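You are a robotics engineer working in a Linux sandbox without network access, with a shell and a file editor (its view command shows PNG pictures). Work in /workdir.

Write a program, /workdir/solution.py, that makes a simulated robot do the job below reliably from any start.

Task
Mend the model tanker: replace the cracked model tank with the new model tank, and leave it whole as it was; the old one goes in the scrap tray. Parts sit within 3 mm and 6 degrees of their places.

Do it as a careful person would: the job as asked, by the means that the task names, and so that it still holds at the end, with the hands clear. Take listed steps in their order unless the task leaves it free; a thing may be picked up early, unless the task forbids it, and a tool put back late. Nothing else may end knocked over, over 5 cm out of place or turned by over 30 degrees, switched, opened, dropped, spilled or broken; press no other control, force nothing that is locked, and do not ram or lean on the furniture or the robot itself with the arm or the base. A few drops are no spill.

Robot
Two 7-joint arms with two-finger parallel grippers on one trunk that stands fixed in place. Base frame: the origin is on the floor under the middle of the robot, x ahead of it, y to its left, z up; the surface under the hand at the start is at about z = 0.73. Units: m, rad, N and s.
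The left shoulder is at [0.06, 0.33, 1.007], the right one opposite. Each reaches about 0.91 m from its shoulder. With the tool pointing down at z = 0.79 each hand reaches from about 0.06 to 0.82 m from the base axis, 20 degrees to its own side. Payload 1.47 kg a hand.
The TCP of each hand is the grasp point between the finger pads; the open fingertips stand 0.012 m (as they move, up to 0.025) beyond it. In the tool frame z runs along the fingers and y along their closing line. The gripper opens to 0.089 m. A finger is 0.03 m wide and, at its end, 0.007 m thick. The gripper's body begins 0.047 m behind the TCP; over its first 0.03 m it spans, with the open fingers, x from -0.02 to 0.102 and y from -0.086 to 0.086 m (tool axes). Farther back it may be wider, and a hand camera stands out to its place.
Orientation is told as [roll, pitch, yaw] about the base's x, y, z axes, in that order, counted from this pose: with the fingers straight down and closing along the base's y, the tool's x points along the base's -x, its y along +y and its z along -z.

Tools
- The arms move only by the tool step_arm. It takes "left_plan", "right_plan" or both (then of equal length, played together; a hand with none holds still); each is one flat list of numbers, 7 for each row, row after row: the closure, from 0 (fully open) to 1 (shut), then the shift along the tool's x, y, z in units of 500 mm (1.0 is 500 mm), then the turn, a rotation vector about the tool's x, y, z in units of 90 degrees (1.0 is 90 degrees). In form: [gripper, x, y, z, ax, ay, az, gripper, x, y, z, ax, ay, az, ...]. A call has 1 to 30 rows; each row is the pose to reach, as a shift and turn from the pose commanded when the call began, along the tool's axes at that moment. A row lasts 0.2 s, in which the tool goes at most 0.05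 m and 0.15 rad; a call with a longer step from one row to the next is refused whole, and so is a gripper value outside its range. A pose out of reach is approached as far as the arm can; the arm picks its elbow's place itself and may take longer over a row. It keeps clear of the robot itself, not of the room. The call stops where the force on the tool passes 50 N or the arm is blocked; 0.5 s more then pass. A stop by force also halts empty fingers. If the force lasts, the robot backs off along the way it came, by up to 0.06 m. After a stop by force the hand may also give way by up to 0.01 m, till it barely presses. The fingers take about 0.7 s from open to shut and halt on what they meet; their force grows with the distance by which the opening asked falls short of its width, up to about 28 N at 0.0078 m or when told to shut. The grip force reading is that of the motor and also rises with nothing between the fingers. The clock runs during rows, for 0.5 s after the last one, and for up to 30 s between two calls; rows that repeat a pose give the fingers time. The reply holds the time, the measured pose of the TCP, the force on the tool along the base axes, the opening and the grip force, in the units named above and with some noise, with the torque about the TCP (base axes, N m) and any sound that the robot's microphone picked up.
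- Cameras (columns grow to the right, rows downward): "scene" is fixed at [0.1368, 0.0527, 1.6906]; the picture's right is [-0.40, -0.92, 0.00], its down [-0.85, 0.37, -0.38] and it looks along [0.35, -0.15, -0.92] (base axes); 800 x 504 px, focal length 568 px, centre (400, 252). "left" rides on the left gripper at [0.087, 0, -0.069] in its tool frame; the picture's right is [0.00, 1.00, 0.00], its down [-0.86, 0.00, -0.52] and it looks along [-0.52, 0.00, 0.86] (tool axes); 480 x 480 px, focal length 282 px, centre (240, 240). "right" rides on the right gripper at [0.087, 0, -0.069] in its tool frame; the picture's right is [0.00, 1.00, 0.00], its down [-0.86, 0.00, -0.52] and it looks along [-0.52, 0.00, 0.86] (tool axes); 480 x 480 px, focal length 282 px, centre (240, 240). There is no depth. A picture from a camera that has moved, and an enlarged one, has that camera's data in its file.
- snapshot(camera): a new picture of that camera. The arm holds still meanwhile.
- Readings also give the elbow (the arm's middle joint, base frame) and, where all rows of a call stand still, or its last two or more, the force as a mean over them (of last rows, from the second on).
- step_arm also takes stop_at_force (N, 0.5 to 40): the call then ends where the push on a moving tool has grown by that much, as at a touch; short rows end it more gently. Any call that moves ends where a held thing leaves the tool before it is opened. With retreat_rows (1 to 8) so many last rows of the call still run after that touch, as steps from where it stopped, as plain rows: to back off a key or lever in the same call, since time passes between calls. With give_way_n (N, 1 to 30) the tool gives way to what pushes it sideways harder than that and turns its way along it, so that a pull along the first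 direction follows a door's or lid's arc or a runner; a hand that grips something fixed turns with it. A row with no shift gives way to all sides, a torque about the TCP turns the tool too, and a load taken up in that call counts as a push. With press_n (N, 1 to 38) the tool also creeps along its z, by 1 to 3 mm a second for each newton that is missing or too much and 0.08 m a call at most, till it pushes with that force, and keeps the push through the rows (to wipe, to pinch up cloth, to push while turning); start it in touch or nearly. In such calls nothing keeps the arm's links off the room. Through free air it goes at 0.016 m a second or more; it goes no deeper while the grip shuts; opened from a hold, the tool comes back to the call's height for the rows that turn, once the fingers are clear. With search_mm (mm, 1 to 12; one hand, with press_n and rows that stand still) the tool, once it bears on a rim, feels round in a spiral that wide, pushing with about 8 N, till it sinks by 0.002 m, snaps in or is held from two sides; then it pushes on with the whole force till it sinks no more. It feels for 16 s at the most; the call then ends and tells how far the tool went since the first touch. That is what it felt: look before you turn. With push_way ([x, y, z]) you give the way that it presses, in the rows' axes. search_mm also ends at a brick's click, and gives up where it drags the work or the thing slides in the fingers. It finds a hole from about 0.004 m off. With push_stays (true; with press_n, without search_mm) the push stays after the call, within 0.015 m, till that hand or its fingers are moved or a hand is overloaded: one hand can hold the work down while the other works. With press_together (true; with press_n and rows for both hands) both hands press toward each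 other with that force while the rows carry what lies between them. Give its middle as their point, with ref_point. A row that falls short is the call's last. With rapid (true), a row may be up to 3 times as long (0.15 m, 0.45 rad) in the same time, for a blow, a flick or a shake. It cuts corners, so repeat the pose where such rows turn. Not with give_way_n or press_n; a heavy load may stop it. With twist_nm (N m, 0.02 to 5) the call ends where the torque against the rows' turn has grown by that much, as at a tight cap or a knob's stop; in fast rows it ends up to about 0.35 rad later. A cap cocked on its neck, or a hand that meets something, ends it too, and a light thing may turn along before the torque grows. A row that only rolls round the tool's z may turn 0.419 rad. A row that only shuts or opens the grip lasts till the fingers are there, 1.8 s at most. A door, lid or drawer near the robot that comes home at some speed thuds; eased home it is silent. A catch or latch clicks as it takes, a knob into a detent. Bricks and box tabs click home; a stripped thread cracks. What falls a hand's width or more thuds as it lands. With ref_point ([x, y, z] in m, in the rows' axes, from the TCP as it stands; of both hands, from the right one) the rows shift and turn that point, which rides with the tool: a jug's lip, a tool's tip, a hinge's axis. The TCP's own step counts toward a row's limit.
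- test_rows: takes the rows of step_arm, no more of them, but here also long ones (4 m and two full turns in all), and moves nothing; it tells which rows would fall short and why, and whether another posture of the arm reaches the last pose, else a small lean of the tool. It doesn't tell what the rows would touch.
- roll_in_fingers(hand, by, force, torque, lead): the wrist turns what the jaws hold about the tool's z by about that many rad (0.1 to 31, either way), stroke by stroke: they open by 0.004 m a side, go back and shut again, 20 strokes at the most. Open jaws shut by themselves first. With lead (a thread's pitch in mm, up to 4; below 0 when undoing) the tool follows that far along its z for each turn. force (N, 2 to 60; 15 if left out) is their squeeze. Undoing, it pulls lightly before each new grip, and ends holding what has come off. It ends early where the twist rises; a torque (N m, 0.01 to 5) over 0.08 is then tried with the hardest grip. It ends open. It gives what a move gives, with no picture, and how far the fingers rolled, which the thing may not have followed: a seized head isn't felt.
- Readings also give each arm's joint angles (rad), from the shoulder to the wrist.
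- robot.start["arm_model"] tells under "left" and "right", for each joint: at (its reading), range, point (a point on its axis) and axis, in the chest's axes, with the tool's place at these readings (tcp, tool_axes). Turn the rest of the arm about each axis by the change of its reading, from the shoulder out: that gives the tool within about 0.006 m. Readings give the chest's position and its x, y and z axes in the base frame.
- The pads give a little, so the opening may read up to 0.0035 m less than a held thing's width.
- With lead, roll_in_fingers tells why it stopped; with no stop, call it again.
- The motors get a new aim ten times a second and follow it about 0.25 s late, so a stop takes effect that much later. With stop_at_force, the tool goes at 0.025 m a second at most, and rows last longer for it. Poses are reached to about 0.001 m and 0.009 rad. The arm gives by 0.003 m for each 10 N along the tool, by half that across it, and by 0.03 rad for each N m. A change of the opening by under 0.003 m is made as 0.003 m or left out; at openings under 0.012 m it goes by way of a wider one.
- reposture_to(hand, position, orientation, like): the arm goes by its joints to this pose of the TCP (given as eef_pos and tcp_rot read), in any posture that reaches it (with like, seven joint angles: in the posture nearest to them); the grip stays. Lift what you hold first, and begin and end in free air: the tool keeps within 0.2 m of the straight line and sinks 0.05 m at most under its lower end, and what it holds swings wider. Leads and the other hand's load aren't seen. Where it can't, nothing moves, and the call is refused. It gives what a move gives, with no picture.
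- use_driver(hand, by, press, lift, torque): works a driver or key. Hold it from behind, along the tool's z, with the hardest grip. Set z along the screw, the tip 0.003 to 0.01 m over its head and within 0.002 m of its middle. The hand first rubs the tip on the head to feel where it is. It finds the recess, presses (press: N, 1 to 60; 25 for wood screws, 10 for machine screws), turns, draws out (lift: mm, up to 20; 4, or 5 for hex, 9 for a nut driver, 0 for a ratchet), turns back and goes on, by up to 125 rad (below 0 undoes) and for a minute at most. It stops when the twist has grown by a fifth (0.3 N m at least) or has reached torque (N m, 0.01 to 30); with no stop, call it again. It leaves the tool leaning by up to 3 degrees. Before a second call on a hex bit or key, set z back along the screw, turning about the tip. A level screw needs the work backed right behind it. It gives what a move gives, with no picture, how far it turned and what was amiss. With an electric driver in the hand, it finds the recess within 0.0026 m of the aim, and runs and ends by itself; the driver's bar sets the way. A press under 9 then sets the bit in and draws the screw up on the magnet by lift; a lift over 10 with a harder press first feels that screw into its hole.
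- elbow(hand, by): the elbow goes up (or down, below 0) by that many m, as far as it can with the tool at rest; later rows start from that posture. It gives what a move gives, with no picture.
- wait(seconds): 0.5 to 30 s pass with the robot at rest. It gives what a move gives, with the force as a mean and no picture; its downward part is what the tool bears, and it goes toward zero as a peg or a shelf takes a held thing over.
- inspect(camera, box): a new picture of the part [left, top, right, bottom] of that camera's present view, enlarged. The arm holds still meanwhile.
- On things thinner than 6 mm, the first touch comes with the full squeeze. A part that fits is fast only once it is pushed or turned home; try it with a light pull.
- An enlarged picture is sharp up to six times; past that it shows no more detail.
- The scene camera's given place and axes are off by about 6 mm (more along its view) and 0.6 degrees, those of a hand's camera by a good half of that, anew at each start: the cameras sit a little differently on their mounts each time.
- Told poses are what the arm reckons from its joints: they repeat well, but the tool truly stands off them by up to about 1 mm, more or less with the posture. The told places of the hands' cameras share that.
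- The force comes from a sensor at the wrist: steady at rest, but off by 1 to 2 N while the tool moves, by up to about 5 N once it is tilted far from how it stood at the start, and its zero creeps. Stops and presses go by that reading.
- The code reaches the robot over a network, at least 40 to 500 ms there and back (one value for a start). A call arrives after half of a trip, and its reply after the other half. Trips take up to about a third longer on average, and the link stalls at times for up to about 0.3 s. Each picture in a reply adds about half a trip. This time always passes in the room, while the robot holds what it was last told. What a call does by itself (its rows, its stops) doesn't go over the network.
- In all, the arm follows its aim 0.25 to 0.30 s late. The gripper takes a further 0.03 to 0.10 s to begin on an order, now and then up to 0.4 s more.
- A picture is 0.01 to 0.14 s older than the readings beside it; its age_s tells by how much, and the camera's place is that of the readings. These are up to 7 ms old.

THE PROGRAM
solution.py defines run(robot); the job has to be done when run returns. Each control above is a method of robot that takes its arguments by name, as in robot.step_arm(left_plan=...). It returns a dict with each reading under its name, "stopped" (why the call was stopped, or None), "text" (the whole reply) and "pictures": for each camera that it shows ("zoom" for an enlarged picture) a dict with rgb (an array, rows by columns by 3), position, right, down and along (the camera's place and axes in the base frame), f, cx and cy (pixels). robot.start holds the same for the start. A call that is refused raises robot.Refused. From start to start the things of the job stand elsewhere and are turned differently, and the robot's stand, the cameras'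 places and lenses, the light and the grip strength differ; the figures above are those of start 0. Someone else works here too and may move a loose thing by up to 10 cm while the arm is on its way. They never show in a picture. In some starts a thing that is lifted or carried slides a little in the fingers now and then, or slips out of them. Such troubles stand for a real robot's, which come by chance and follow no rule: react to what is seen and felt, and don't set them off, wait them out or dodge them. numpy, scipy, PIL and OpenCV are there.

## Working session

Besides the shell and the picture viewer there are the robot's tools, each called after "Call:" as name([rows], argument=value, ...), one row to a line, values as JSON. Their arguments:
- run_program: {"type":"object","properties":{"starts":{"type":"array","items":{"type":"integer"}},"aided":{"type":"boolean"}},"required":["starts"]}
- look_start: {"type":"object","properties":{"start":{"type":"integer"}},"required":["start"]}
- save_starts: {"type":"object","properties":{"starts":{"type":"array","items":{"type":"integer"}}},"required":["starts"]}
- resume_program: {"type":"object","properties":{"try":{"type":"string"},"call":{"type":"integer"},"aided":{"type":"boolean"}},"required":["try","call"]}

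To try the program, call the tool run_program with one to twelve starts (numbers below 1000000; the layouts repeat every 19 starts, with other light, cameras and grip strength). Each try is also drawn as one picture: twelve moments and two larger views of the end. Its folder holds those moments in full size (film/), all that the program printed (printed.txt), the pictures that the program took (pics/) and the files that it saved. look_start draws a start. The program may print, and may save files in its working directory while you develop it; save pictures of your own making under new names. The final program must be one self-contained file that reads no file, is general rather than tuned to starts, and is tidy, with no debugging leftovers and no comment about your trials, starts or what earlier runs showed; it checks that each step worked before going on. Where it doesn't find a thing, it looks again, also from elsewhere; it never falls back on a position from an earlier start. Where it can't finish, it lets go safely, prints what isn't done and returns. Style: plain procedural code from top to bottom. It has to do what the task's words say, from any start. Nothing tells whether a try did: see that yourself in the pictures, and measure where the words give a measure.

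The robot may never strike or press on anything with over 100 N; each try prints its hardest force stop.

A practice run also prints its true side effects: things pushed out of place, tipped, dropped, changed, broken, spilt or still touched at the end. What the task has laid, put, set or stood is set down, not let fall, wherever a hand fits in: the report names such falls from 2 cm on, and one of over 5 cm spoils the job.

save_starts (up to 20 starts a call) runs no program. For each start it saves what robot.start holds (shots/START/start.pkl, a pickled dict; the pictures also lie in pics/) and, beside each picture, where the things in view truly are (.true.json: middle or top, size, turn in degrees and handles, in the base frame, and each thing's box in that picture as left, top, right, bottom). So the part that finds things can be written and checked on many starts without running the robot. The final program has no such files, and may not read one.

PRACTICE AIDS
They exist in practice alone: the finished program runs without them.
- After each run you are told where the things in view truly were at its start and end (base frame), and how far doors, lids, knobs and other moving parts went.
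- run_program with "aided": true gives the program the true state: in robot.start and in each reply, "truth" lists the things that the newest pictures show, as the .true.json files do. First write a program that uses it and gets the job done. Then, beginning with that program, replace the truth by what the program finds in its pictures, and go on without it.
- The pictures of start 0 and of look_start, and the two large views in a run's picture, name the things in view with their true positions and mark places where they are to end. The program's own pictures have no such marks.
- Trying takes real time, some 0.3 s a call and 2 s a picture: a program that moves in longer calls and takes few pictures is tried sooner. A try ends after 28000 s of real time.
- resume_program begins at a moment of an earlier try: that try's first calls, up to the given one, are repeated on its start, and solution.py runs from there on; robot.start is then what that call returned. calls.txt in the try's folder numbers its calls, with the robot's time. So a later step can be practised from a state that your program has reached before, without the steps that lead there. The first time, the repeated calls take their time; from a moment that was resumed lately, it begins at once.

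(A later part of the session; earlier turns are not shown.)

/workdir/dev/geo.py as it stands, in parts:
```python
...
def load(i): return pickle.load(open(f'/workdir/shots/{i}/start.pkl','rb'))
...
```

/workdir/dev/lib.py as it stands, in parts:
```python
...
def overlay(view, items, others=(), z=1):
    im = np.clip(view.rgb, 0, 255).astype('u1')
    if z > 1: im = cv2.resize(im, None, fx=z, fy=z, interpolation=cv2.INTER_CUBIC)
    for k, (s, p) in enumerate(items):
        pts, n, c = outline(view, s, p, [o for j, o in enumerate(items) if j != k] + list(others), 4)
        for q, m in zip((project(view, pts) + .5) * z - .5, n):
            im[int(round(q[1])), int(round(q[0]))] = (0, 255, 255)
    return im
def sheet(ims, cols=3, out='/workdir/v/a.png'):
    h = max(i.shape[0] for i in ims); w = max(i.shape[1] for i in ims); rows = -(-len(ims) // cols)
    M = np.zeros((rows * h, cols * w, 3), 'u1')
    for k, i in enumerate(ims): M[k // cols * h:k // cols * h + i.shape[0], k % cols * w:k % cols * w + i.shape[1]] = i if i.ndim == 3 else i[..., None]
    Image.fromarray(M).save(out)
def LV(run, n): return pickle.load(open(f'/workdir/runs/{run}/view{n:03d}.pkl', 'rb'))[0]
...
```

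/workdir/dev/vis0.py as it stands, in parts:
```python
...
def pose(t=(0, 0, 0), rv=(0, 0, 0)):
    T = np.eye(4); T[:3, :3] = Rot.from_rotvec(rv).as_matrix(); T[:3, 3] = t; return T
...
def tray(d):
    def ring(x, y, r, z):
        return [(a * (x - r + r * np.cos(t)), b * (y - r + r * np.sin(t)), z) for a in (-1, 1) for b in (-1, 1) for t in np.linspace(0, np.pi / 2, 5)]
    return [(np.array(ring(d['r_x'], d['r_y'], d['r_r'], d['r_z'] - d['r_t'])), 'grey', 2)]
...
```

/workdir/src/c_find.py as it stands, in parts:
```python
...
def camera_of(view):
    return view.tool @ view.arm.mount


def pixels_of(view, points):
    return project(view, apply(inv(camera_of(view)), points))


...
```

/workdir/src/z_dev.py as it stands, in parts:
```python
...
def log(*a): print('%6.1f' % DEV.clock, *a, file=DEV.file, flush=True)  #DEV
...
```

```bash
cd /workdir; cat src/f_plan.py src/h_run.py src/z_dev.py
```

```text
# ---------------------------------------------------------------------------
# Choosing the hand, the grasp and the place
# ---------------------------------------------------------------------------

HOVER = 60
FINGER_ROOM = 18
REST = {'left': hand_pose((330, 400, 1057), 0), 'right': hand_pose((500, -310, 1060), -0.8)}


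def relief(job, but=None):
    """The height of what stands on each cell of the ground. The leaflet leans behind the board."""
    heights = np.full(GROUND.shape[:2], job.level, np.float32)
    if job.board is not None:
        beyond = np.arange(len(heights))[:, None] - (len(heights) - np.argmax(job.board[::-1], axis=0))
        heights += np.clip((beyond * CELL - 35) * 3, 0, 260)
    for shape, pose in bodies(job) if but is None else [b for b in bodies(job) if b[0] is not but.shape]:
        for part in shape:
            corners = apply(pose, part.points)
            hull = cv2.convexHull(np.c_[cells_of(corners)[::-1]].astype(np.int32))
            heights = np.maximum(heights, cv2.fillConvexPoly(np.zeros_like(heights), hull, corners[:, 2].max()))
    return heights


def clearance(tool, points, heights):
    points = apply(tool, points)
    return (points[:, 2] - heights[cells_of(points)]).min()


def grasps(thing):
    """Tool poses in a part's own frame: across its width, from either end and at several tilts."""
    tips = np.array([(x, 0, tip_depth(thing.width)) for x in (-16.5, 16.5)])
    tools = [flip @ frame((0, 0, thing.grip), (0, tilt, 0)) @ POINT_DOWN @ frame((0, 0, 11 - tips[0, 2]))
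             for flip in (np.eye(4), HALF_TURN) for tilt in np.arange(-3, 4) * 0.2]
    return [raised(tool, max(thing.lowest - apply(tool, tips)[:, 2].min(), 0)) for tool in tools]


def effort(arm, tool, points, heights):
    """How awkward it is for the arm to work at this pose, with the other one at rest; inf if it can't."""
    reach = stretch(arm, raised(tool, HOVER))
    gap = min(abs(tool[1, 3] - rest[1, 3]) for name, rest in REST.items() if name != arm.name)
    if not 300 < reach < REACH or gap < 200 or arm.side * tool[1, 3] < -200 or abs(wrist_turn(arm, tool)) > 2.6:
        return np.inf
    if clearance(tool, points, heights) < 0.5:
        return np.inf
    return (max(reach - 590, 370 - reach, 0) / 30) ** 2 + (1 - tool[2, 2] ** 2) * 12


def fingertips_on(point, tool):
    """The tool, turned as it is, with the lowest edge of its shut fingertips on this point."""
    tip = apply(tool, np.array([-14.5 * np.clip(tool[2, 0] / 0.06, -1, 1), 0, tip_depth(0)]))
    return frame(point - tip) @ tool


def hold_down_pose(job, helper, pulling):
    """Where the helper can bear on the cab's roof or the rear locker, clear of the other hand at this pose."""
    chassis, heights, points = where(job.chassis), relief(job), gripper_points(0)
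    other_hand = cKDTree(apply(pulling, gripper_points(70)))
    point = np.array((78, 0, 85.4) if chassis[1, 0] * helper.side > 0 else (-88, 0, 97.2))
    outward = np.arctan2(*chassis[1::-1, 0] * np.sign(point[0]))
    options = []
    for turn, lean in itertools.product((-0.6, -0.3, 0, 0.3, 0.6), (0.4, 0.6)):
        tool = fingertips_on(apply(chassis, point), hand_pose((0, 0, 0), outward + turn, -lean))
        gap = min(other_hand.query(apply(raised(tool, up), points))[0].min() for up in (0, 30))
        if gap > 15:
            options.append((effort(helper, raised(tool, 10), points, heights) + abs(turn) + 300 / gap, tool))
    return min(options, key=lambda option: option[0], default=(np.inf, None))


def homes(thing):
    """The poses in which a part is at home; they are alike end for end."""
    return [where(thing.home) @ thing.seat @ flip for flip in (np.eye(4), HALF_TURN)]


def finger_zone(thing, margin):
    return lattice((-17, 17), (-thing.width / 2 - margin, thing.width / 2 + margin), (0, 0), CELL)


def free_spots(job, thing):
    """Poses in which a part could stand on the board, each with a cost for the lack of room around it."""
    free = job.free & (relief(job, thing) < job.level + 1)
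    for other in job.parts:
        if other is not thing and other.found and other.on is None:
            free[cells_of(apply(other.pose, finger_zone(other, 35)))] = False
    room = cv2.distanceTransform(free.astype(np.uint8), cv2.DIST_L2, 3) * CELL
    footprint = np.vstack([thing.bulk[thing.bulk[:, 2] == 0], finger_zone(thing, 12)])
    heading = np.arctan2(*where(job.chassis)[1::-1, 0])
    spots = []
    for place in GROUND[::6, ::6][room[::6, ::6] > 24]:
        for yaw in heading + np.arange(8) * np.pi / 4:
            spot = frame((*place, job.level), (0, 0, yaw))
            least = room[cells_of(apply(spot, footprint))].min()
            if least >= 8:
                spots.append((spot, 40 / min(least, 50)))
    return spots


def plan(job, thing, go_home):
    """The arm, the grasp and the goal of a part's next move, and what the goal lies on.

    A part that is to go home goes by way of the board if no single grasp takes it there.
    """
    heights, points = relief(job, thing), gripper_points(thing.width + FINGER_ROOM)
    every = [(arm, grasp) for arm in job.arms for grasp in grasps(thing)]

    def efforts(ways, pose, so_far):
        return np.array([cost + effort(arm, pose @ grasp, points, heights) if cost < np.inf else cost
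                         for (arm, grasp), cost in zip(ways, so_far)])

    if held(job, thing):
        ways, taking = [(thing.on, inv(thing.pose))], [0]
    else:
        ways, taking = every, efforts(every, where(thing), [0.4 * arm.resting for arm, _ in every])
    if thing in job.straps and thing.on is job.chassis:
        taking += [min(hold_down_pose(job, other_arm(job, arm), where(thing) @ grasp)[0] / 10, 30) if cost < np.inf else 0
                   for (arm, grasp), cost in zip(ways, taking)]
    options = []
    if go_home:
        for goal, extra in zip(homes(thing), (0, 1 if thing.name == 'ladder' or thing in job.straps else 0)):
            costs = efforts(ways, goal, taking)
            options.append((costs.min() + extra, *ways[costs.argmin()], goal, thing.home))
    if min([option[0] for option in options], default=np.inf) > (10 if not held(job, thing) else 1000):
        onward = np.min([efforts(every, goal, np.zeros(len(every))) + extra
                         for goal, extra in zip(homes(thing), (0, 1))], axis=0)
        for spot, crowding in free_spots(job, thing):
            costs = efforts(ways, spot, taking)
            if costs.min() < np.inf:
                extra = 5 + crowding + norm(spot[:2, 3] - where(thing)[:2, 3]) / 300
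                options.append((costs.min() + min(efforts(every, spot, onward).min(), 100) + extra,
                                *ways[costs.argmin()], spot, None))
    cost, *best = min(options, key=lambda option: option[0], default=[np.inf])
    if cost == np.inf:
        raise RuntimeError(f'no hand can move the {thing.name}')
    log('plan', thing.name, '%.1f' % cost, best[0].name, 'tilt %.2f' % np.arccos(min(1, -best[1][2, 2])), 'cam', np.sign(best[1][0, 0]), 'to', short(best[2]), best[3] and best[3].name, 'stretch', [round(stretch(best[0], raised(p @ best[1], HOVER))) for p in (where(thing), best[2])])  #DEV
    return best


# ---------------------------------------------------------------------------
# The job
# ---------------------------------------------------------------------------

def next_move(job):
    """The part to move next and whether it is to go home or aside; None when all are in place.

    The parts go home in their order, and before each, whatever is above it on the chassis comes off.
    """
    for index, part in enumerate(job.parts):
        if not part.placed:
            for arm in job.arms:
                if arm.holds:
                    return arm.holds, arm.holds is part
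            above = [other for other in job.parts[index + 1:] if other.on is job.chassis
                     and not (other in job.straps and part in job.straps)]
            return (above[-1], False) if above else (part, True)
    return None


def run(robot):
    job = new_job(robot)
    start_log(job)  #DEV
    troubles = 0
    while troubles < 8 and next_move(job):
        try:
            if not all(thing.found for thing in job.things):
                survey(job)
            part, go_home = next_move(job)
            log('====', part.name, go_home)  #DEV
            if not held(job, part):
                pick_up(job, part, go_home)
            set_down(job, part, go_home)
        except (RuntimeError, robot.Refused) as trouble:
            print('Trouble:', trouble)
            log('TROUBLE', trouble)  #DEV
            troubles += 1
    for arm in job.arms:
        rest(job, arm)
    missing = [part.name for part in job.parts if not part.placed]
    print('Not in place: ' + ', '.join(missing) if missing else 'The tanker is mended.')
    log('END')  #DEV


import pickle, copy  #DEV
FORCE_HOLD = False  #DEV
np.set_printoptions(precision=2, suppress=True, linewidth=220)  #DEV
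DEV = Record(n=0, clock=0, verbose=True, job=None, file=None, calls=0, truth={}, reply=None)  #DEV
def deg(v): return np.r_[v[:3], np.degrees(v[3:])]  #DEV
def short(p): return None if p is None else np.round(np.r_[p[:3, 3], np.degrees(np.arctan2(p[1, 0], p[0, 0])), np.degrees(np.arccos(np.clip(p[2, 2], -1, 1)))], 1)  #DEV
def force(arm): return 'F %s' % DEV.reply[arm.name + '_wrist_force']  #DEV
def log(*a): print('%6.1f' % DEV.clock, *a, file=DEV.file, flush=True)  #DEV
class Spy:  #DEV
    def __init__(s, r): s.r = r; s.Refused = r.Refused; s.start = r.start  #DEV
    def __getattr__(s, n):  #DEV
        def call(**k):  #DEV
            rep = getattr(s.r, n)(**k); DEV.calls += 1  #DEV
            t = rep.get('truth')  #DEV
            if t: watch(t['things'] if isinstance(t, dict) else t)  #DEV
            if t: DEV.truth = t['things'] if isinstance(t, dict) else t  #DEV
            return rep  #DEV
        return call  #DEV
def watch(ts):  #DEV
    now = {}  #DEV
    for t in ts:  #DEV
        if 'centre' in t and 'board' not in t['name']: now.setdefault(t['name'], []).append(np.r_[np.array(t['centre']) * 1000, t['yaw'], t['tilt']])  #DEV
    if getattr(DEV, 'now', None) is None or str(now) != DEV.now: DEV.now = str(now); print('%6.1f' % DEV.clock, 'c%d' % DEV.calls, *['%s %s' % (k[-13:], np.array(v).round().astype(int).tolist()) for k, v in sorted(now.items())], file=open('truth.txt', 'a'))  #DEV
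def start_log(job): DEV.job = job; DEV.file = open('log.txt', 'w'); job.robot = Spy(job.robot)  #DEV
def versus(thing, pose):  #DEV
    key = {'chassis': 'chassis', 'scrap tray': 'scrap tray', 'cracked tank': 'cracked', 'new tank': 'new model', 'ladder': 'ladder'}.get(thing.name, 'strap')  #DEV
    c = [(np.array(t['centre']) * 1000, t['yaw'], t['tilt']) for t in DEV.truth if key in t['name'] and 'centre' in t]  #DEV
    if not c or pose is None: return ''  #DEV
    p = corners_of(thing.shape); m = apply(pose, (p.min(0) + p.max(0)) / 2); c = min(c, key=lambda c: norm(c[0] - m))  #DEV
    return 'ERR %s yaw %.1f tilt %s' % (np.round(m - c[0], 1), (short(pose)[3] - c[1] + 90) % 180 - 90, c[2])  #DEV
def trace(arm, reply):  #DEV
    DEV.clock = reply['clock']; DEV.reply = reply  #DEV
    snd = [l for l in reply['text'].splitlines() if l.startswith('heard')]  #DEV
    log('      c%d' % DEV.calls, arm.name, np.round(arm.pose[:3, 3], 1), 'off', np.round(arm.pose[:3, 3] - arm.aim[:3, 3], 1), 'F', reply[arm.name + '_wrist_force'], 'open', round(arm.opening, 1), 'elb', reply[arm.name + '_elbow'][1], snd or '', (reply['stopped'] or '').replace('the force on the tool changed by as much as was asked', 'touch').split('; the commanded')[0][:200])  #DEV
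def keep(view):  #DEV
    v = copy.copy(view); v.rgb = view.rgb.astype('u1'); j = copy.copy(DEV.job)  #DEV
    if j: j.robot = None  #DEV
    pickle.dump((v, j), open('view%03d.pkl' % DEV.n, 'wb')); log('view', DEV.n, 'c%d' % DEV.calls); DEV.n += 1  #DEV
def dump_map(job): cv2.imwrite('map%d.png' % job.surveys, (job.free * 150 + job.board * 80).astype('u1')[::-1, ::-1])  #DEV
```

```bash
cd /workdir; cat src/g_hands.py; cat dev/lib.py dev/show.py dev/sum.sh dev/build.py dev/ed.py
```

```text
# ---------------------------------------------------------------------------
# Moving about and looking
# ---------------------------------------------------------------------------

def travel(job, arm, target):
    """Goes to the target, rising first as far as is needed to pass over everything."""
    heights = cv2.dilate(relief(job), np.ones((5, 5), np.uint8))
    points = gripper_points(arm.opening)
    if arm.holds:
        points = np.vstack([points, apply(arm.holds.pose, arm.holds.bulk)])
    way = [arm.aim] + poses_between(arm, arm.aim, target, 8)
    lacks = [(12 - clearance(pose, points, heights), pose[2, 3]) for pose in way]
    level = max([height + lack for lack, height in lacks if lack > 0], default=0)
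    corners = [drawn_in(arm, raised(pose, level - pose[2, 3])) for pose in (arm.aim, target) if pose[2, 3] < level]
    move(job.robot, arm, *corners, target, pace=30 if arm.holds else 40)


def rest(job, arm):
    if not arm.resting:
        travel(job, arm, REST[arm.name])
        arm.resting = True


def survey(job):
    """Looks over the whole board with both cameras, each time from another place, and finds all things on it."""
    ahead, height = ((560, 1080), (500, 1040), (600, 1010))[job.surveys % 3]
    job.surveys += 1
    for arm in sorted(job.arms, key=lambda arm: arm.resting):
        if arm.mount is None:
            raise_elbow(job.robot, arm)
        travel(job, arm, hand_pose((ahead, 230 * arm.side, height), -arm.side * np.pi / 2, 0.54))
        if arm.mount is None:
            calibrate(job.robot, arm)
    views = [look(job, arm) for arm in job.arms]
    map_board(job, views)
    for thing in job.things:
        if thing.on is None:
            locate(job, thing, views, anywhere=True)
    map_board(job, views)
    dump_map(job)  #DEV
    missing = [thing.name for thing in job.things if not thing.found]
    if missing:
        raise RuntimeError('not found: ' + ', '.join(missing))


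def find(job, arm, thing):
    """Measures a thing, and what it is on, from where the hand is, or else from higher up."""
    for _ in range(2):
        views = [look(job, arm)]
        if all(locate(job, each, views) for each in (thing.on, thing) if each):
            return
        move(job.robot, arm, drawn_in(arm, raised(arm.aim, 20)), drawn_in(arm, raised(arm.aim, 70)))
    raise RuntimeError(f'the {thing.name} is not where it was')


# ---------------------------------------------------------------------------
# Handling the parts
# ---------------------------------------------------------------------------

RIM = 6.0
SIDE_STEPS = [(0, 0), (0, 0.6), (0, -0.6), (1, 1.1), (-1, -1.1), (-1.5, 0.3), (1.5, -0.3)]


def touch(job, arm, tool):
    """Lowers the shut fingertips until they touch, at about this pose. Gives the force that is read in free air."""
    arm.asked = 0
    move(job.robot, arm, raised(tool, 30), pace=8)
    move(job.robot, arm, raised(tool, 10), pace=8)
    zero = arm.force
    touched = move(job.robot, arm, raised(tool, -6), pace=1.5, stop_at_force=3)
    log('touch', touched, 'dz %.1f' % (arm.pose[2, 3] - tool[2, 3]), force(arm))  #DEV
    if not touched:
        lift_off(job, arm, tool)
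        raise RuntimeError('the fingertips found nothing to press on')
    return zero


def bear_down(job, arm, zero, push):
    """Presses with this force, or until a catch snaps. The tool gives way sideways, so that nothing is dragged."""
    sounds = len(job.heard)
    for _ in range(30):
        load = arm.force - zero
        if load[2] > push or 'snap' in job.heard[sounds:]:
            return
        step = np.r_[np.clip(0.3 * load[:2], -1.5, 1.5), -np.clip(0.6 * (push - load[2]), 1, 3)]
        play(job.robot, arm, [frame(step) @ arm.aim] * 2)


def lift_off(job, arm, tool):
    move(job.robot, arm, tool, raised(tool, 8), pace=3)
    move(job.robot, arm, raised(tool, 35), pace=8)


def comes_free(job, arm, tool, zero, heights):
    """Draws the held strap up to these heights. If the chassis still hangs on it, it is let down again."""
    for height in heights:
        move(job.robot, arm, raised(tool, height), pace=1.5)
        log('   pull', height, force(arm), arm.heard[-1:])  #DEV
    if arm.force[2] > zero[2] - 2.5:
        return True
    move(job.robot, arm, tool, pace=1.5)
    return False


def unclip(job, arm, tool, zero):
    """Pulls the held strap out of its catch. If that lifts the chassis, the other hand holds it down."""
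    if not FORCE_HOLD and comes_free(job, arm, tool, zero, [4.5]) and comes_free(job, arm, tool, zero, [9]):
        return
    helper = other_arm(job, arm)
    cost, brace = hold_down_pose(job, helper, tool)
    log('brace', cost, short(brace))  #DEV
    if cost == np.inf:
        raise RuntimeError('no hand can hold the chassis down')
    helper.asked = 0
    travel(job, helper, frame((0, 60 * helper.side, 50)) @ brace)
    unloaded = touch(job, helper, brace)
    for push, height in ((20, 14), (35, 25)):
        bear_down(job, helper, unloaded, push)
        free = comes_free(job, arm, tool, zero, [6, 10, height])
        if free:
            break
    lift_off(job, helper, brace)
    move(job.robot, helper, frame((0, 60 * helper.side, 50)) @ brace)
    rest(job, helper)
    if not free:
        raise RuntimeError(f'the {arm.holds.name} does not come out of its catch')


def pick_up(job, thing, go_home):
    """Takes a part in the grasp that suits its next move, and lifts it clear."""
    robot = job.robot
    arm, grasp, _, _ = plan(job, thing, go_home)
    for _ in range(5):
        rest(job, other_arm(job, arm))
        believed = where(thing)
        arm.asked = thing.width + FINGER_ROOM
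        travel(job, arm, raised(believed @ grasp, HOVER))
        start = arm.aim
        find(job, arm, thing)
        if agree(believed, where(thing), 5, 0.08) and agree(start, arm.aim, 10, 0.1):
            break
        arm, grasp, _, _ = plan(job, thing, go_home)
    else:
        raise RuntimeError(f'the {thing.name} does not keep its place')
    tool = where(thing) @ grasp
    move(robot, arm, raised(tool, HOVER - 15))
    if move(robot, arm, tool, pace=5, stop_at_force=4) and arm.pose[2, 3] > tool[2, 3] + 3:
        raise RuntimeError(f'the fingers met something above the {thing.name}')
    zero = arm.force
    set_opening(robot, arm, 0)
    if abs(arm.opening - thing.width) > 4:
        set_opening(robot, arm, thing.width + FINGER_ROOM)
        raise RuntimeError(f'the fingers did not close on the {thing.name}')
    from_seat = thing.on is job.chassis
    put_on(thing, arm, where(thing))
    thing.pose = frame((0, -apply(thing.pose, np.array([0, 0, thing.grip]))[1], 0)) @ thing.pose
    arm.holds, thing.placed = thing, False
    if from_seat and thing in job.straps:
        unclip(job, arm, tool, zero)
    move(robot, arm, raised(tool, 9), pace=1.5)
    move(robot, arm, raised(tool, HOVER), pace=12)
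    look(job, arm)


def let_go(job, arm, carrier):
    """Opens the fingers and draws them up."""
    thing, arm.holds = arm.holds, None
    put_on(thing, carrier, where(thing))
    set_opening(job.robot, arm, thing.width + FINGER_ROOM)
    move(job.robot, arm, raised(arm.aim, HOVER), pace=20)


def stand(job, arm, goal):
    """Lowers the held part until it stands at the goal."""
    tool = goal @ inv(arm.holds.pose)
    touched = move(job.robot, arm, raised(tool, HOVER - 10), raised(tool, 5), pace=5, stop_at_force=3)
    touched = touched or move(job.robot, arm, raised(tool, -6), pace=1.2, stop_at_force=2.5)
    log('stand', touched, 'dz %.1f' % (arm.pose[2, 3] - tool[2, 3]))  #DEV
    if not touched or arm.pose[2, 3] > tool[2, 3] + 4:
        raise RuntimeError(f'the {arm.holds.name} found no firm place to stand')


def enter(job, arm, seat, side_step):
    """Leads the held part into its seat on the chassis. Tells whether it went in.

    Its foot goes in aslant, a corner first and well inside the rim; that corner then
    moves up against the rim, which lines the two up, and the part comes upright.
    """
    robot, thing = job.robot, arm.holds

    def tool(signs, out, height, roll, pitch):
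        corner = np.r_[np.multiply(thing.peg, signs), 0]
        shift = corner + np.sign(corner) * out + (*side_step, height)
        turn = (-signs[1] * thing.slant[0] * roll, signs[0] * thing.slant[1] * pitch, 0)
        return where(job.chassis) @ seat @ frame(shift, turn) @ frame(-corner) @ inv(thing.pose)

    def height(signs):
        return apply(inv(where(job.chassis) @ seat) @ where(thing), np.r_[np.multiply(thing.peg, signs), 0])[2]

    heights, points = relief(job), gripper_points(thing.width + FINGER_ROOM)
    signs = min(itertools.product((-1, 1), repeat=2),
                key=lambda signs: effort(arm, tool(signs, 0, RIM, 1, 1), points, heights))
    move(robot, arm, tool(signs, -2, RIM + 4, 1, 1), pace=4)
    find(job, arm, job.chassis)
    move(robot, arm, tool(signs, -2, RIM + 2, 1, 1), pace=2)
    move(robot, arm, tool(signs, -2, RIM - 2.3, 1, 1), pace=1, stop_at_force=2.5)
    depth = height(signs)
    log('enter', signs, side_step, 'depth %.1f' % depth, 'at', deg(change(tool(signs, -2, RIM - 2.3, 1, 1) @ thing.pose, where(thing))), force(arm))  #DEV
    move(robot, arm, tool(signs, 1.5, depth, 1, 1), pace=1)
    log('   side', force(arm))  #DEV
    move(robot, arm, tool(signs, 1.5, depth - 0.3, 0, 1), tool(signs, 1.2, depth - 0.6, 0, 0), pace=2)
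    log('   upright', force(arm))  #DEV
    move(robot, arm, tool(signs, 0.8, -3, 0, 0), pace=1, stop_at_force=4)
    log('   down %.1f' % height((0, 0)), force(arm))  #DEV
    return height((0, 0)) < 2.8


def fit_in(job, arm, goal):
    """Puts the held part into its seat on the chassis, feeling for it from side to side."""
    seat = inv(where(job.chassis)) @ goal
    for side_step in SIDE_STEPS:
        above = where(job.chassis) @ frame((*side_step, RIM + 5)) @ seat @ inv(arm.holds.pose)
        if arm.aim[2, 3] > above[2, 3] + 10:
            move(job.robot, arm, raised(above, arm.aim[2, 3] - above[2, 3] - 4))
            if move(job.robot, arm, above, pace=5, stop_at_force=6):
                raise RuntimeError(f'the {arm.holds.name} met something above its seat')
        if enter(job, arm, seat, side_step):
            return
        move(job.robot, arm, raised(arm.aim, 6), pace=2)
    raise RuntimeError(f'the {arm.holds.name} does not go into its seat')


def press_home(job, arm, strap):
    """Presses on a strap with the shut fingertips, ever harder, until it snaps in."""
    tool = fingertips_on(apply(where(strap), np.array([0, 0, 52.9])), arm.aim)
    zero = touch(job, arm, tool)
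    bear_down(job, arm, zero, 45.5)
    log('   press', deg(change(tool, arm.pose)), force(arm))  #DEV
    lift_off(job, arm, tool)


def set_down(job, thing, go_home):
    """Carries the held part to its goal, puts it there and looks whether it is where it should be."""
    arm = thing.on
    _, _, goal, carrier = plan(job, thing, go_home)
    for _ in range(5):
        travel(job, arm, raised(goal, HOVER) @ inv(thing.pose))
        if carrier is None:
            look(job, arm)
            break
        believed = where(carrier)
        find(job, arm, carrier)
        goal = where(carrier) @ inv(believed) @ goal
        if agree(raised(goal, HOVER), where(thing), 8, 0.1):
            break
        _, _, goal, carrier = plan(job, thing, go_home)
    else:
        raise RuntimeError(f'the {carrier.name} does not keep its place')
    if carrier is job.chassis:
        job.heard.clear()
        fit_in(job, arm, goal)
    else:
        stand(job, arm, goal)
    let_go(job, arm, carrier)
    if carrier is job.chassis and thing in job.straps and job.heard[-1:] != ['snap']:
        press_home(job, arm, thing)
        arm.asked = FULLY_OPEN
        move(job.robot, arm, raised(arm.aim, 5))
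    find(job, arm, thing)
    if thing.on is job.chassis:
        thing.placed = (any(agree(home, where(thing), 2.5, 0.06) for home in homes(thing))
                        and (job.heard[-1:] == ['snap'] or thing not in job.straps))
    else:
        thing.placed = thing.on is thing.home
    log('placed' if thing.placed else 'parked', thing.name, carrier and deg(min((change(h, where(thing)) for h in homes(thing)), key=norm)))  #DEV
import glob, pickle, sys, json, time
import numpy as np
from PIL import Image
np.set_printoptions(precision=2, suppress=True, linewidth=220)
src = ''.join(open(f).read() for f in sorted(glob.glob('/workdir/src/[a-z]_*.py')))
exec(compile(src, 'src', 'exec'))
def LD(f): return pickle.load(open('/workdir/runs/' + f + '.pkl', 'rb'))
NOM = np.eye(4); NOM[:3, :3] = Rotation.from_matrix(np.c_[[0, 1, 0], [-0.856, 0, -0.517], [-0.517, 0, 0.856]]).as_matrix(); NOM[:3, 3] = [87, 0, -69.5]
def oldview(p):
    T = np.eye(4); T[:3, :3] = Rotation.from_matrix(np.c_[p['right'], p['down'], p['along']]).as_matrix(); T[:3, 3] = np.array(p['position']) * 1000
    return Record(rgb=p['rgb'].astype('f4'), f=p['f'], centre=np.array([p['cx'], p['cy']]) - .5, tool=T @ inv(NOM), opening=p.get('opening', .0888) * 1000)
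def deg(v): return np.r_[v[:3], np.degrees(v[3:])]
def overlay(view, items, others=(), z=1):
    im = np.clip(view.rgb, 0, 255).astype('u1')
    if z > 1: im = cv2.resize(im, None, fx=z, fy=z, interpolation=cv2.INTER_CUBIC)
    for k, (s, p) in enumerate(items):
        pts, n, c = outline(view, s, p, [o for j, o in enumerate(items) if j != k] + list(others), 4)
        for q, m in zip((project(view, pts) + .5) * z - .5, n):
            im[int(round(q[1])), int(round(q[0]))] = (0, 255, 255)
    return im
def sheet(ims, cols=3, out='/workdir/v/a.png'):
    h = max(i.shape[0] for i in ims); w = max(i.shape[1] for i in ims); rows = -(-len(ims) // cols)
    M = np.zeros((rows * h, cols * w, 3), 'u1')
    for k, i in enumerate(ims): M[k // cols * h:k // cols * h + i.shape[0], k % cols * w:k % cols * w + i.shape[1]] = i if i.ndim == 3 else i[..., None]
    Image.fromarray(M).save(out)
def LV(run, n): return pickle.load(open(f'/workdir/runs/{run}/view{n:03d}.pkl', 'rb'))[0]
def truth(k):
    t = {}
    for c in ('scene', 'left', 'right'):
        for x in json.load(open(f'/workdir/shots/{k}/pics/000_{c}.true.json'))['things']:
            if 'centre' in x: t[x['name']] = frame((x['centre'][0] * 1000, x['centre'][1] * 1000, 739), (0, 0, np.radians(x['yaw'])))
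    t['model tanker chassis'] = t['model tanker chassis'] @ frame((18, 0, 0)); return t
def survey_views(k):
    vs = []
    for j, n in enumerate((0, 3)):
        v = LV(f'009_start{k}', n); v.arm.mount = pickle.load(open(f'runs/009_start{k}/mounts.pkl', 'rb'))[j]; v.rgb = v.rgb.astype('f4')
        v.own = [(gripper_shape(v.opening), v.tool)]; sort_colours(v, 739); vs.append(v)
    return vs
def paint(v):
    col = dict(red=(255, 0, 0), pink=(255, 150, 150), wood=(150, 90, 30), yellow=(255, 255, 0), blue=(0, 0, 255), silver=(130, 130, 130), tin=(110, 110, 160), board=(0, 110, 0))
    return np.clip(sum(v.colours[c][..., None] * np.array(x) for c, x in col.items()), 0, 255).astype('u1')
exec(open('/workdir/dev/lib.py').read())
run = sys.argv[1]; ims = []
for n in sys.argv[2:]:
    v, j = pickle.load(open(f'/workdir/runs/{run}/view{int(n):03d}.pkl', 'rb'))
    eye = inv(camera_of(v)) if v.arm.mount is not None else None
    items = [(s, eye @ p) for s, p in bodies(j) + v.own[1:]] if eye is not None else []
    im = overlay(v, items, [(s, eye @ p) for s, p in v.own[:1]]) if items else v.rgb.copy()
    cv2.putText(im, n, (5, 470), 0, .7, (255, 0, 255), 2); ims.append(im)
sheet(ims, min(4, len(ims)))
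#!/bin/bash
# summary of runs: dev/sum.sh 017
for d in /workdir/runs/$1*; do echo "== $(basename $d)"; python - $d <<'P'
import sys, re
out = []
for l in open(sys.argv[1] + '/log.txt'):
    w = l.split(); t = w[0]; r = ' '.join(w[1:])
    if r.startswith('===='): out.append('\n %s %s' % (t, r[5:]))
    elif r.startswith('plan') and '|' not in out[-1][-1:]: out.append(re.search(' (left|right) ', r).group(1)[0].upper() + re.search(r'tilt (\S+)', r).group(1)[1:3])
    elif r.startswith('TROUBLE'): out.append('!! ' + r[8:160])
    elif r.startswith('pull'): out.append('p%s:%s' % (w[2], re.search(r'(\S+)\]', r).group(1)))
    elif r.startswith('brace'): out.append('BR')
    elif r.startswith('press'): out.append('P' + re.search(r'F \[.* (\S+)\]', r).group(1))
    elif r.startswith('down'): out.append('d' + w[2])
    elif r.startswith('stand'): out.append('st' + w[-1])
    elif r.startswith('placed'): out.append('OK' + ''.join(' %.1f' % float(x) for x in re.search(r'\[(.*)\]', r).group(1).split()[:3]))
    elif r.startswith('parked'): out.append('pk')
    elif r.startswith('hold'):
        v = [float(x) for x in r.split('[')[2].strip(']').split()]
        if max(map(abs, v[:3])) > 2 or max(map(abs, v[3:])) > 2.5: out.append('HOLD%s' % [round(x, 1) for x in v])
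    elif r.startswith('locate') and 'ERR' in r:
        v = [float(x) for x in re.search(r'ERR \[(.*?)\]', r).group(1).split()]; s = float(re.search(r' (-?\d\.\d\d) ', r).group(1))
        if s < .5: out.append('{%s s%.2f}' % (w[2], s))
    elif 'heard' in r and r.startswith('c'): out.append('<%s>' % re.search(r"heard: (.*?)'", r).group(1))
print(*out)
P
done
import glob, sys
src = ''.join(open(f).read() for f in sorted(glob.glob('/workdir/src/[a-z]_*.py')))
if 'final' in sys.argv:
    src = '\n'.join(l for l in src.split('\n') if not l.endswith('#DEV')).rstrip() + '\n'
for f in sys.argv[1:]:
    if f.endswith('.py'): src += '\n' + open(f).read()
open('/workdir/solution.py', 'w').write(src); compile(src, 's', 'exec'); print(src.count('\n'), 'lines')
def rep(f, *pairs):
    f = '/workdir/src/' + f; s = open(f).read()
    for a, b in zip(pairs[::2], pairs[1::2]):
        assert s.count(a) == 1, (a, s.count(a))
        s = s.replace(a, b)
    open(f, 'w').write(s)
```

```bash
cd /workdir; cat dev/x4.py; cat dev/t5.py dev/t7.py; ls runs | tr '\n' ' '; cp -r src src_bak1; dev/sum.sh 018_start7; dev/sum.sh 018_start16
```

```text
def bare_arm(robot, name):
    rep = robot.wait(seconds=0.5); p = tool_pose(rep, name)
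    return Record(name=name, side=1 if name == 'left' else -1, shoulder=np.array([60, 330 if name == 'left' else -330, 1007.]), on=None, pose=p, aim=p, opening=rep[name + '_opening'] * 1000, asked=0, holds=None, heard=[], resting=False, force=np.array(rep[name + '_wrist_force']))
def run(robot):
    DEV.file = open('log.txt', 'w'); a = bare_arm(robot, 'right'); T0 = a.aim; zero = np.array([-0.6, -0.7, 0])
    tip = np.array([0, 0, 24.3])
    def rep(l): print(l, 'tip', apply(a.pose, tip) - apply(T0, tip), 'aim', a.aim[:3, 3] - T0[:3, 3], 'F', a.force, a.heard)
    for i in range(14):
        load = a.force - zero; drift = apply(a.pose, tip) - apply(T0, tip)
        if load[2] > 29: break
        play(robot, a, [frame(np.r_[np.clip(0.3 * load[:2] - drift[:2], -1.5, 1.5), -3]) @ a.aim] * 2); rep(i)
    for n in (33, 38, 38):
        r = robot.step_arm(right_plan=[1, 0, 0, 0, 0, 0, 0] * 5, press_n=n, push_way=(-a.aim[2, :3]).tolist()); A = a.aim; take_readings(a, r); a.aim = A; rep(('press', n, r['stopped']))
    print(r['text'])
    for i in range(6):
        r = robot.step_arm(right_plan=np.r_[1, change(a.aim, frame(-(A[:3, 3] - T0[:3, 3]) / 3) @ a.aim) / ROW_UNITS].tolist()); take_readings(a, r); a.aim = A; rep(('up', r['stopped']))
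exec(open('/workdir/dev/lib.py').read())
import io
ims = []
DEV.file = open('/tmp/log.txt', 'w')
for k in range(12):
    st = pickle.load(open(f'shots/{k}/start.pkl', 'rb')); t0 = time.time()
    job = new_job(Record(start=st)); views = survey_views(k); t1 = time.time()
    DEV.truth = [x for c in ('scene', 'left', 'right') for x in json.load(open(f'/workdir/shots/{k}/pics/000_{c}.true.json'))['things']]
    map_board(job, views)
    for thing in job.things:
        if thing.on is None and locate(job, thing, views, anywhere=True) and thing is job.chassis: job.level = thing.pose[2, 3]
    map_board(job, views); t2 = time.time()
    im = np.dstack([job.free * 120 + job.board * 60] * 3).astype('u1')
    for _ in range(14):
        if not next_move(job): break
        part, home = next_move(job)
        try: arm, grasp, goal, carrier = plan(job, part, home)
        except RuntimeError as e: log('FAIL', e); break
        put_on(part, carrier, goal); part.placed = carrier is not None
        for a in job.arms: a.resting = a is not arm
        if carrier is None: im[cells_of(apply(goal, part.bulk))] = (255, 255, 0) if part.name == 'ladder' else (0, 255, 255) if 'strap' in part.name else (255, 0, 255)
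        if part is job.parts[0] and part.placed: im[..., 0] = np.maximum(im[..., 0], np.clip((relief(job) - job.level) * 2.5, 0, 255))
    log('----', k, '%.1f %.1f %.1f' % (t1 - t0, t2 - t1, time.time() - t2)); ims.append(cv2.resize(im[::-1, ::-1], None, fx=1.5, fy=1.5))
sheet(ims, 3)
exec(open('/workdir/dev/lib.py').read())
DEV.file = open('/tmp/log.txt', 'w')
for k in range(19):
    st = pickle.load(open(f'shots/{k}/start.pkl', 'rb')); t = truth(k)
    job = new_job(Record(start=st))
    for thing, n in ((job.chassis, 'model tanker chassis'), (job.tray, 'scrap tray'), (job.parts[1], 'new model tank')):
        thing.pose, thing.found = t[n], True
    b = ([x for kk in (k, k + 19) for c in ('scene', 'left', 'right') for x in json.load(open(f'/workdir/shots/{kk}/pics/000_{c}.true.json'))['things'] if 'board' in x['name']] + [dict(centre=(t['scrap tray'][:2, 3] + t['new model tank'][:2, 3]) / 2000)])[0]
    c = np.array(b.get('centre', b.get('top'))[:2]) * 1000
    job.board = (abs(GROUND - c) < (160, 390)).all(-1); job.free = job.board.copy()
    t0 = time.time(); out = []
    for _ in range(14):
        if not next_move(job): break
        part, home = next_move(job)
        try: arm, grasp, goal, carrier = plan(job, part, home)
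        except RuntimeError as e: out.append('FAIL ' + str(e)); break
        o = f'{part.name[:3]}:{arm.name[0]}'
        if part in job.straps and part.on is job.chassis:
            cost, brace = hold_down_pose(job, other_arm(job, arm), where(part) @ grasp)
            o += f'[{cost:.0f} t{np.arccos(min(1, -grasp[2, 2])):.1f}' + ('' if brace is None else f' l{np.arccos(-brace[2,2]):.1f} s{stretch(other_arm(job, arm), brace):.0f}') + ']'
        out.append(o)
        put_on(part, carrier, goal); part.placed = carrier is not None
        for a in job.arms: a.resting = a is not arm
    print(k, *out, '%.1f' % (time.time() - t0))
002_start0 004_start13 005_start13 006_start13 006_start18 006_start9 007_start13 008_start13 009_start0 009_start1 009_start10 009_start11 009_start2 009_start3 009_start4 009_start5 009_start6 009_start7 009_start8 009_start9 010_start11 010_start3 011_start11 012_start13 013_start13 014_start13 015_start0 015_start10 015_start13 015_start2 015_start4 015_start5 016_start12 016_start13 017_start0 017_start1 017_start2 017_start3 017_start4 017_start5 017_start6 017_start7 018_start10 018_start11 018_start14 018_start15 018_start16 018_start17 018_start18 018_start19 018_start6 018_start7 018_start8 018_start9 019_start6 == 018_start7

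 12.3 ladder False R.0 R.0 st-0.4 pk 
 58.0 rear strap False R.0 <pop> p4.5:-0.1 p9:0.1 R.0 HOLD[4.5, 0.1, 13.0, 0.0, -0.2, 0.0] !! the rear strap slipped out of the fingers {chassis s0.38} {rear s0.21} !! not found: rear strap {rear s0.24} !! not found: rear strap {rear s0.30} 
 106.0 front strap False L.2 <pop> p4.5:-0.1 p9:-0.1 HOLD[-2.8, -0.1, -4.9, -0.0, 1.1, 0.0] L.2 HOLD[0.1, 0.1, -7.0, -0.0, -0.1, -0.0] st-0.0 pk 
 150.8 cracked tank True R.0 R.0 st0.4 OK 0.5 0.7 0.1 
 191.0 new tank True L.4 L.4 L.4 d0.3 OK 0.4 0.2 0.5 
 240.2 front strap True R.2 R.2 !! the front strap slipped out of the fingers {chassis s0.42} {front s0.19} {rear s0.19} !! not found: front strap, rear strap {front s0.16} {rear s0.16} !! not found: front strap, rear strap {front s0.30} {rear s0.17} !! not found: rear strap {chassis s0.38} {front s0.23} {rear s0.23} !! not found: front strap, rear strap
== 018_start16

 11.0 ladder False L.0 L.0 st-1.6 pk 
 54.5 rear strap False R.0 <pop> p4.5:-0.2 p9:-0.3 R.0 st-0.4 pk 
 89.1 front strap False L.0 <pop> p4.5:-0.2 p9:-0.3 L.0 st-1.3 pk 
 123.2 cracked tank True R.0 R.0 st0.6 OK 0.1 0.0 -0.2 
 156.6 new tank True L.0 {new s0.38} L.0 !! no hand can move the new tank 
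 167.7 new tank True !! no hand can move the new tank 
 167.7 new tank True !! no hand can move the new tank 
 167.7 new tank True !! no hand can move the new tank 
 167.7 new tank True !! no hand can move the new tank 
 167.7 new tank True !! no hand can move the new tank 
 167.7 new tank True !! no hand can move the new tank 
 167.7 new tank True !! no hand can move the new tank
```

View /workdir/start0/pics/000_scene.png

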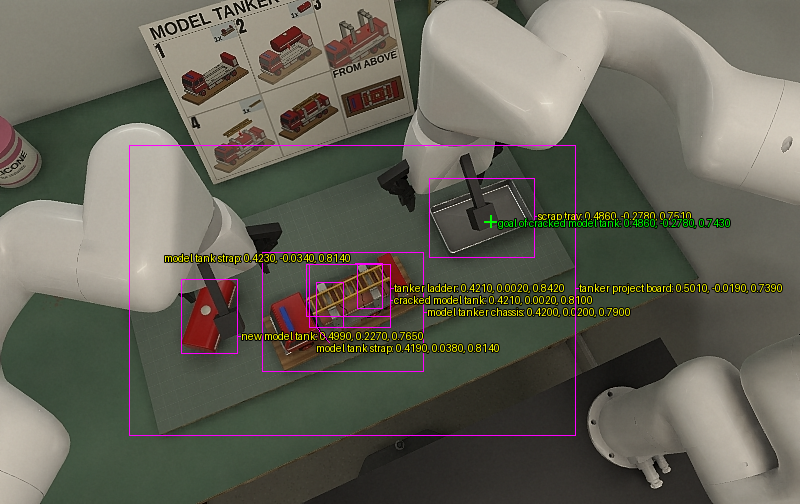

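```bash
cd /workdir; grep -h "locate scrap" runs/018_start9/log.txt runs/017_start5/log.txt; grep -B6 "locate scrap" runs/018_start9/log.txt | grep view; python - <<'E'
exec(open('dev/lib.py').read())
import re
ims=[]
for run in ('018_start9','017_start5','018_start10','018_start14'):
    L=open(f'runs/{run}/log.txt').read().split('\n'); n=None; got=[]
    for l in L:
        m=re.search(r'view (\d+)',l)
        if m: n=int(m.group(1))
        if 'locate scrap' in l: got.append(n)
    ims.append(LV(run,got[1]).rgb)
for n in (33,34,37,38): ims.append(LV('018_start7',n).rgb)
sheet(ims,4)
E
```

```text
  10.6 locate scrap tray 0.66 [ 537.3 -279.   738.2  -85.6    0. ] ERR [ 3.3 13.  -1.6] yaw 0.4 tilt 0
 147.8 locate scrap tray 0.44 [ 535.9 -280.1  739.5  -86.2    0. ] ERR [ 1.9 11.9 -0.3] yaw -0.2 tilt 0
 157.5 locate scrap tray 0.78 [ 536.5 -293.7  739.7  -86.     0. ] ERR [ 2.5 -1.7 -0.1] yaw 0.0 tilt 0
  11.0 locate scrap tray 0.62 [ 536.  -254.8  738.9   86.6    0. ] ERR [ 1.  -5.8 -0.8] yaw -1.4 tilt 0
 167.2 locate scrap tray 0.79 [ 534.6 -254.2  738.4   87.3    0. ] ERR [-0.4 -6.2 -1.3] yaw -0.7 tilt 0
 175.8 locate scrap tray 0.68 [ 535.5 -254.3  739.    88.     0.1] ERR [ 0.5 -6.3 -0.8] yaw 0.0 tilt 0
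 157.5 view 19 c83
```

View /workdir/v/a.png

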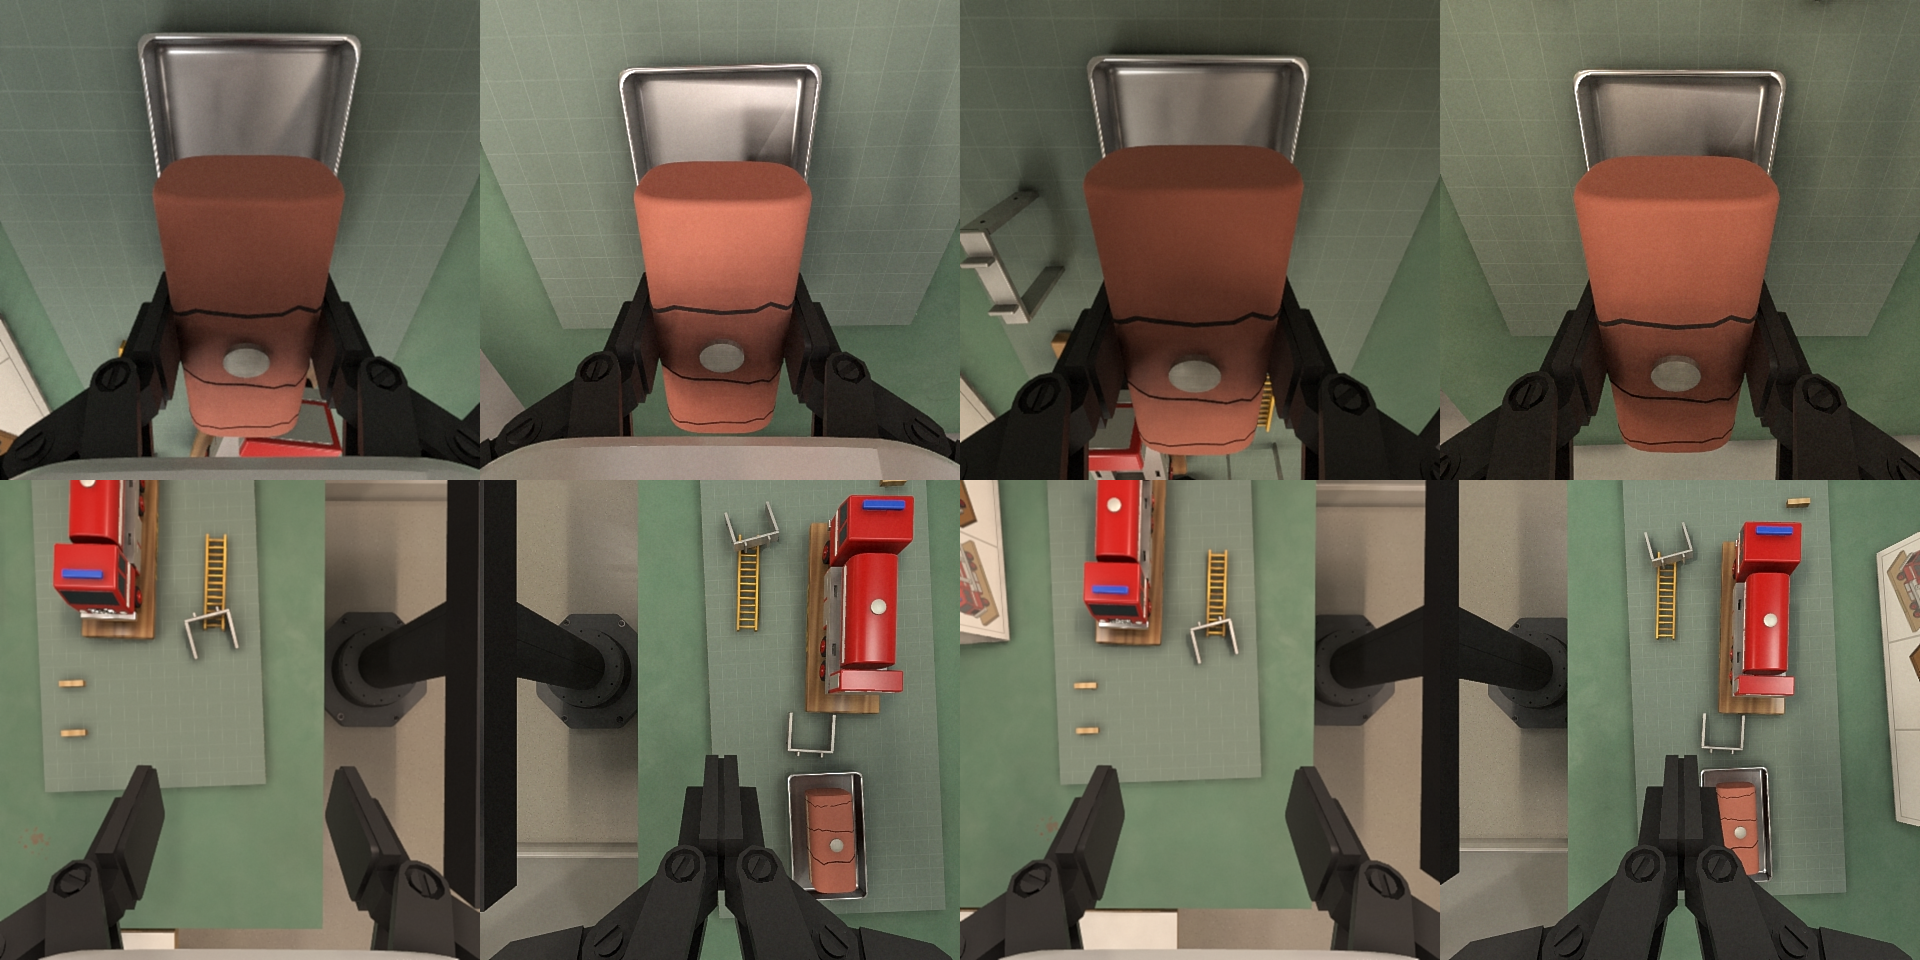

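```bash
cd /workdir; python - <<'E'
import json
for k in range(0,38):
    d={}
    for c in ('scene','left','right'):
        for x in json.load(open(f'shots/{k}/pics/000_{c}.true.json'))['things']: d[x['name']]=x
    if k==0: print(d['scrap tray'], d.get('tanker project board'), d.get('model tank strap'))
    b=d.get('tanker project board',{})
    print(k, d['scrap tray'].get('size'), d['scrap tray']['yaw'], b.get('size'), b.get('yaw'), end=' | ')
E
python - <<'E'
exec(open('/workdir/dev/lib.py').read())
import re
ims=[]
for run in ('018_start9','017_start5'):
    L=open(f'/workdir/runs/{run}/log.txt').read().split('\n'); n=None; got=[]
    for l in L:
        m=re.search(r'view (\d+)',l)
        if m: n=int(m.group(1))
        if 'locate scrap' in l: got.append(n)
    v,j=pickle.load(open(f'/workdir/runs/{run}/view{got[0]:03d}.pkl','rb'))
    _,j=pickle.load(open(f'/workdir/runs/{run}/view{got[0]+1:03d}.pkl','rb'))
    eye=inv(camera_of(v)); im=overlay(v,[(j.tray.shape,eye@j.tray.pose)],z=3)
    c=(pixels_of(v,j.tray.pose[:3,3])*3).astype(int); ims.append(im[max(c[1]-300,0):c[1]+300,max(c[0]-250,0):c[0]+250])
sheet(ims,4)
E
```

```text
{'name': 'scrap tray', 'centre': [0.486, -0.278, 0.751], 'size': [0.17, 0.1, 0.024], 'yaw': -91.0, 'tilt': 0, 'foot_top_z': [0.739, 0.763], 'box': [68, 145, 212, 225]} {'name': 'tanker project board', 'centre': [0.501, -0.019, 0.739], 'size': [0.76, 0.32, 0.018], 'yaw': -91.0, 'tilt': 0, 'foot_top_z': [0.73, 0.748], 'box': [19, 47, 480, 287]} {'name': 'model tank strap', 'centre': [0.423, -0.034, 0.814], 'size': [0.014, 0.062, 0.06], 'yaw': -87.0, 'tilt': 0, 'foot_top_z': [0.784, 0.844], 'box': [346, 114, 381, 188]}
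0 [0.17, 0.1, 0.024] -91.0 [0.76, 0.32, 0.018] -91.0 | 1 [0.17, 0.1, 0.024] -91.0 [0.76, 0.32, 0.018] -91.0 | 2 [0.17, 0.1, 0.024] -91.0 [0.76, 0.32, 0.018] -91.0 | 3 [0.17, 0.1, 0.024] 97.0 [0.76, 0.32, 0.018] -97.0 | 4 [0.17, 0.1, 0.024] -93.0 [0.76, 0.32, 0.018] -93.0 | 5 [0.17, 0.1, 0.024] -92.0 [0.76, 0.32, 0.018] -92.0 | 6 [0.17, 0.1, 0.024] -89.0 [0.76, 0.32, 0.018] -89.0 | 7 [0.17, 0.1, 0.024] -88.0 None None | 8 [0.17, 0.1, 0.024] -87.0 [0.76, 0.32, 0.018] -87.0 | 9 [0.17, 0.1, 0.024] -86.0 [0.76, 0.32, 0.018] -86.0 | 10 [0.17, 0.1, 0.024] -91.0 [0.76, 0.32, 0.018] -91.0 | 11 [0.17, 0.1, 0.024] -88.0 [0.76, 0.32, 0.018] -88.0 | 12 [0.17, 0.1, 0.024] -90.0 [0.76, 0.32, 0.018] -90.0 | 13 [0.17, 0.1, 0.024] -92.0 [0.76, 0.32, 0.018] -92.0 | 14 [0.17, 0.1, 0.024] -94.0 [0.76, 0.32, 0.018] -94.0 | 15 [0.17, 0.1, 0.024] -89.0 [0.76, 0.32, 0.018] -89.0 | 16 [0.17, 0.1, 0.024] -89.0 [0.76, 0.32, 0.018] -89.0 | 17 [0.17, 0.1, 0.024] -84.0 [0.76, 0.32, 0.018] -84.0 | 18 [0.17, 0.1, 0.024] -87.0 [0.76, 0.32, 0.018] -87.0 | 19 [0.17, 0.1, 0.024] -91.0 [0.76, 0.32, 0.018] -91.0 | 20 [0.17, 0.1, 0.024] -91.0 [0.76, 0.32, 0.018] -91.0 | 21 [0.17, 0.1, 0.024] -91.0 [0.76, 0.32, 0.018] -91.0 | 22 [0.17, 0.1, 0.024] 97.0 [0.76, 0.32, 0.018] -97.0 | 23 [0.17, 0.1, 0.024] -93.0 [0.76, 0.32, 0.018] -93.0 | 24 [0.17, 0.1, 0.024] -92.0 [0.76, 0.32, 0.018] -92.0 | 25 [0.17, 0.1, 0.024] -89.0 [0.76, 0.32, 0.018] -89.0 | 26 [0.17, 0.1, 0.024] -88.0 [0.76, 0.32, 0.018] -88.0 | 27 [0.17, 0.1, 0.024] -87.0 [0.76, 0.32, 0.018] -87.0 | 28 [0.17, 0.1, 0.024] -86.0 [0.76, 0.32, 0.018] -86.0 | 29 [0.17, 0.1, 0.024] -91.0 [0.76, 0.32, 0.018] -91.0 | 30 [0.17, 0.1, 0.024] -88.0 [0.76, 0.32, 0.018] -88.0 | 31 [0.17, 0.1, 0.024] -90.0 [0.76, 0.32, 0.018] -90.0 | 32 [0.17, 0.1, 0.024] -92.0 [0.76, 0.32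, 0.018] -92.0 | 33 [0.17, 0.1, 0.024] -94.0 [0.76, 0.32, 0.018] -94.0 | 34 [0.17, 0.1, 0.024] -89.0 [0.76, 0.32, 0.018] -89.0 | 35 [0.17, 0.1, 0.024] -89.0 [0.76, 0.32, 0.018] -89.0 | 36 [0.17, 0.1, 0.024] -84.0 [0.76, 0.32, 0.018] -84.0 | 37 [0.17, 0.1, 0.024] -87.0 [0.76, 0.32, 0.018] -87.0 | 
```

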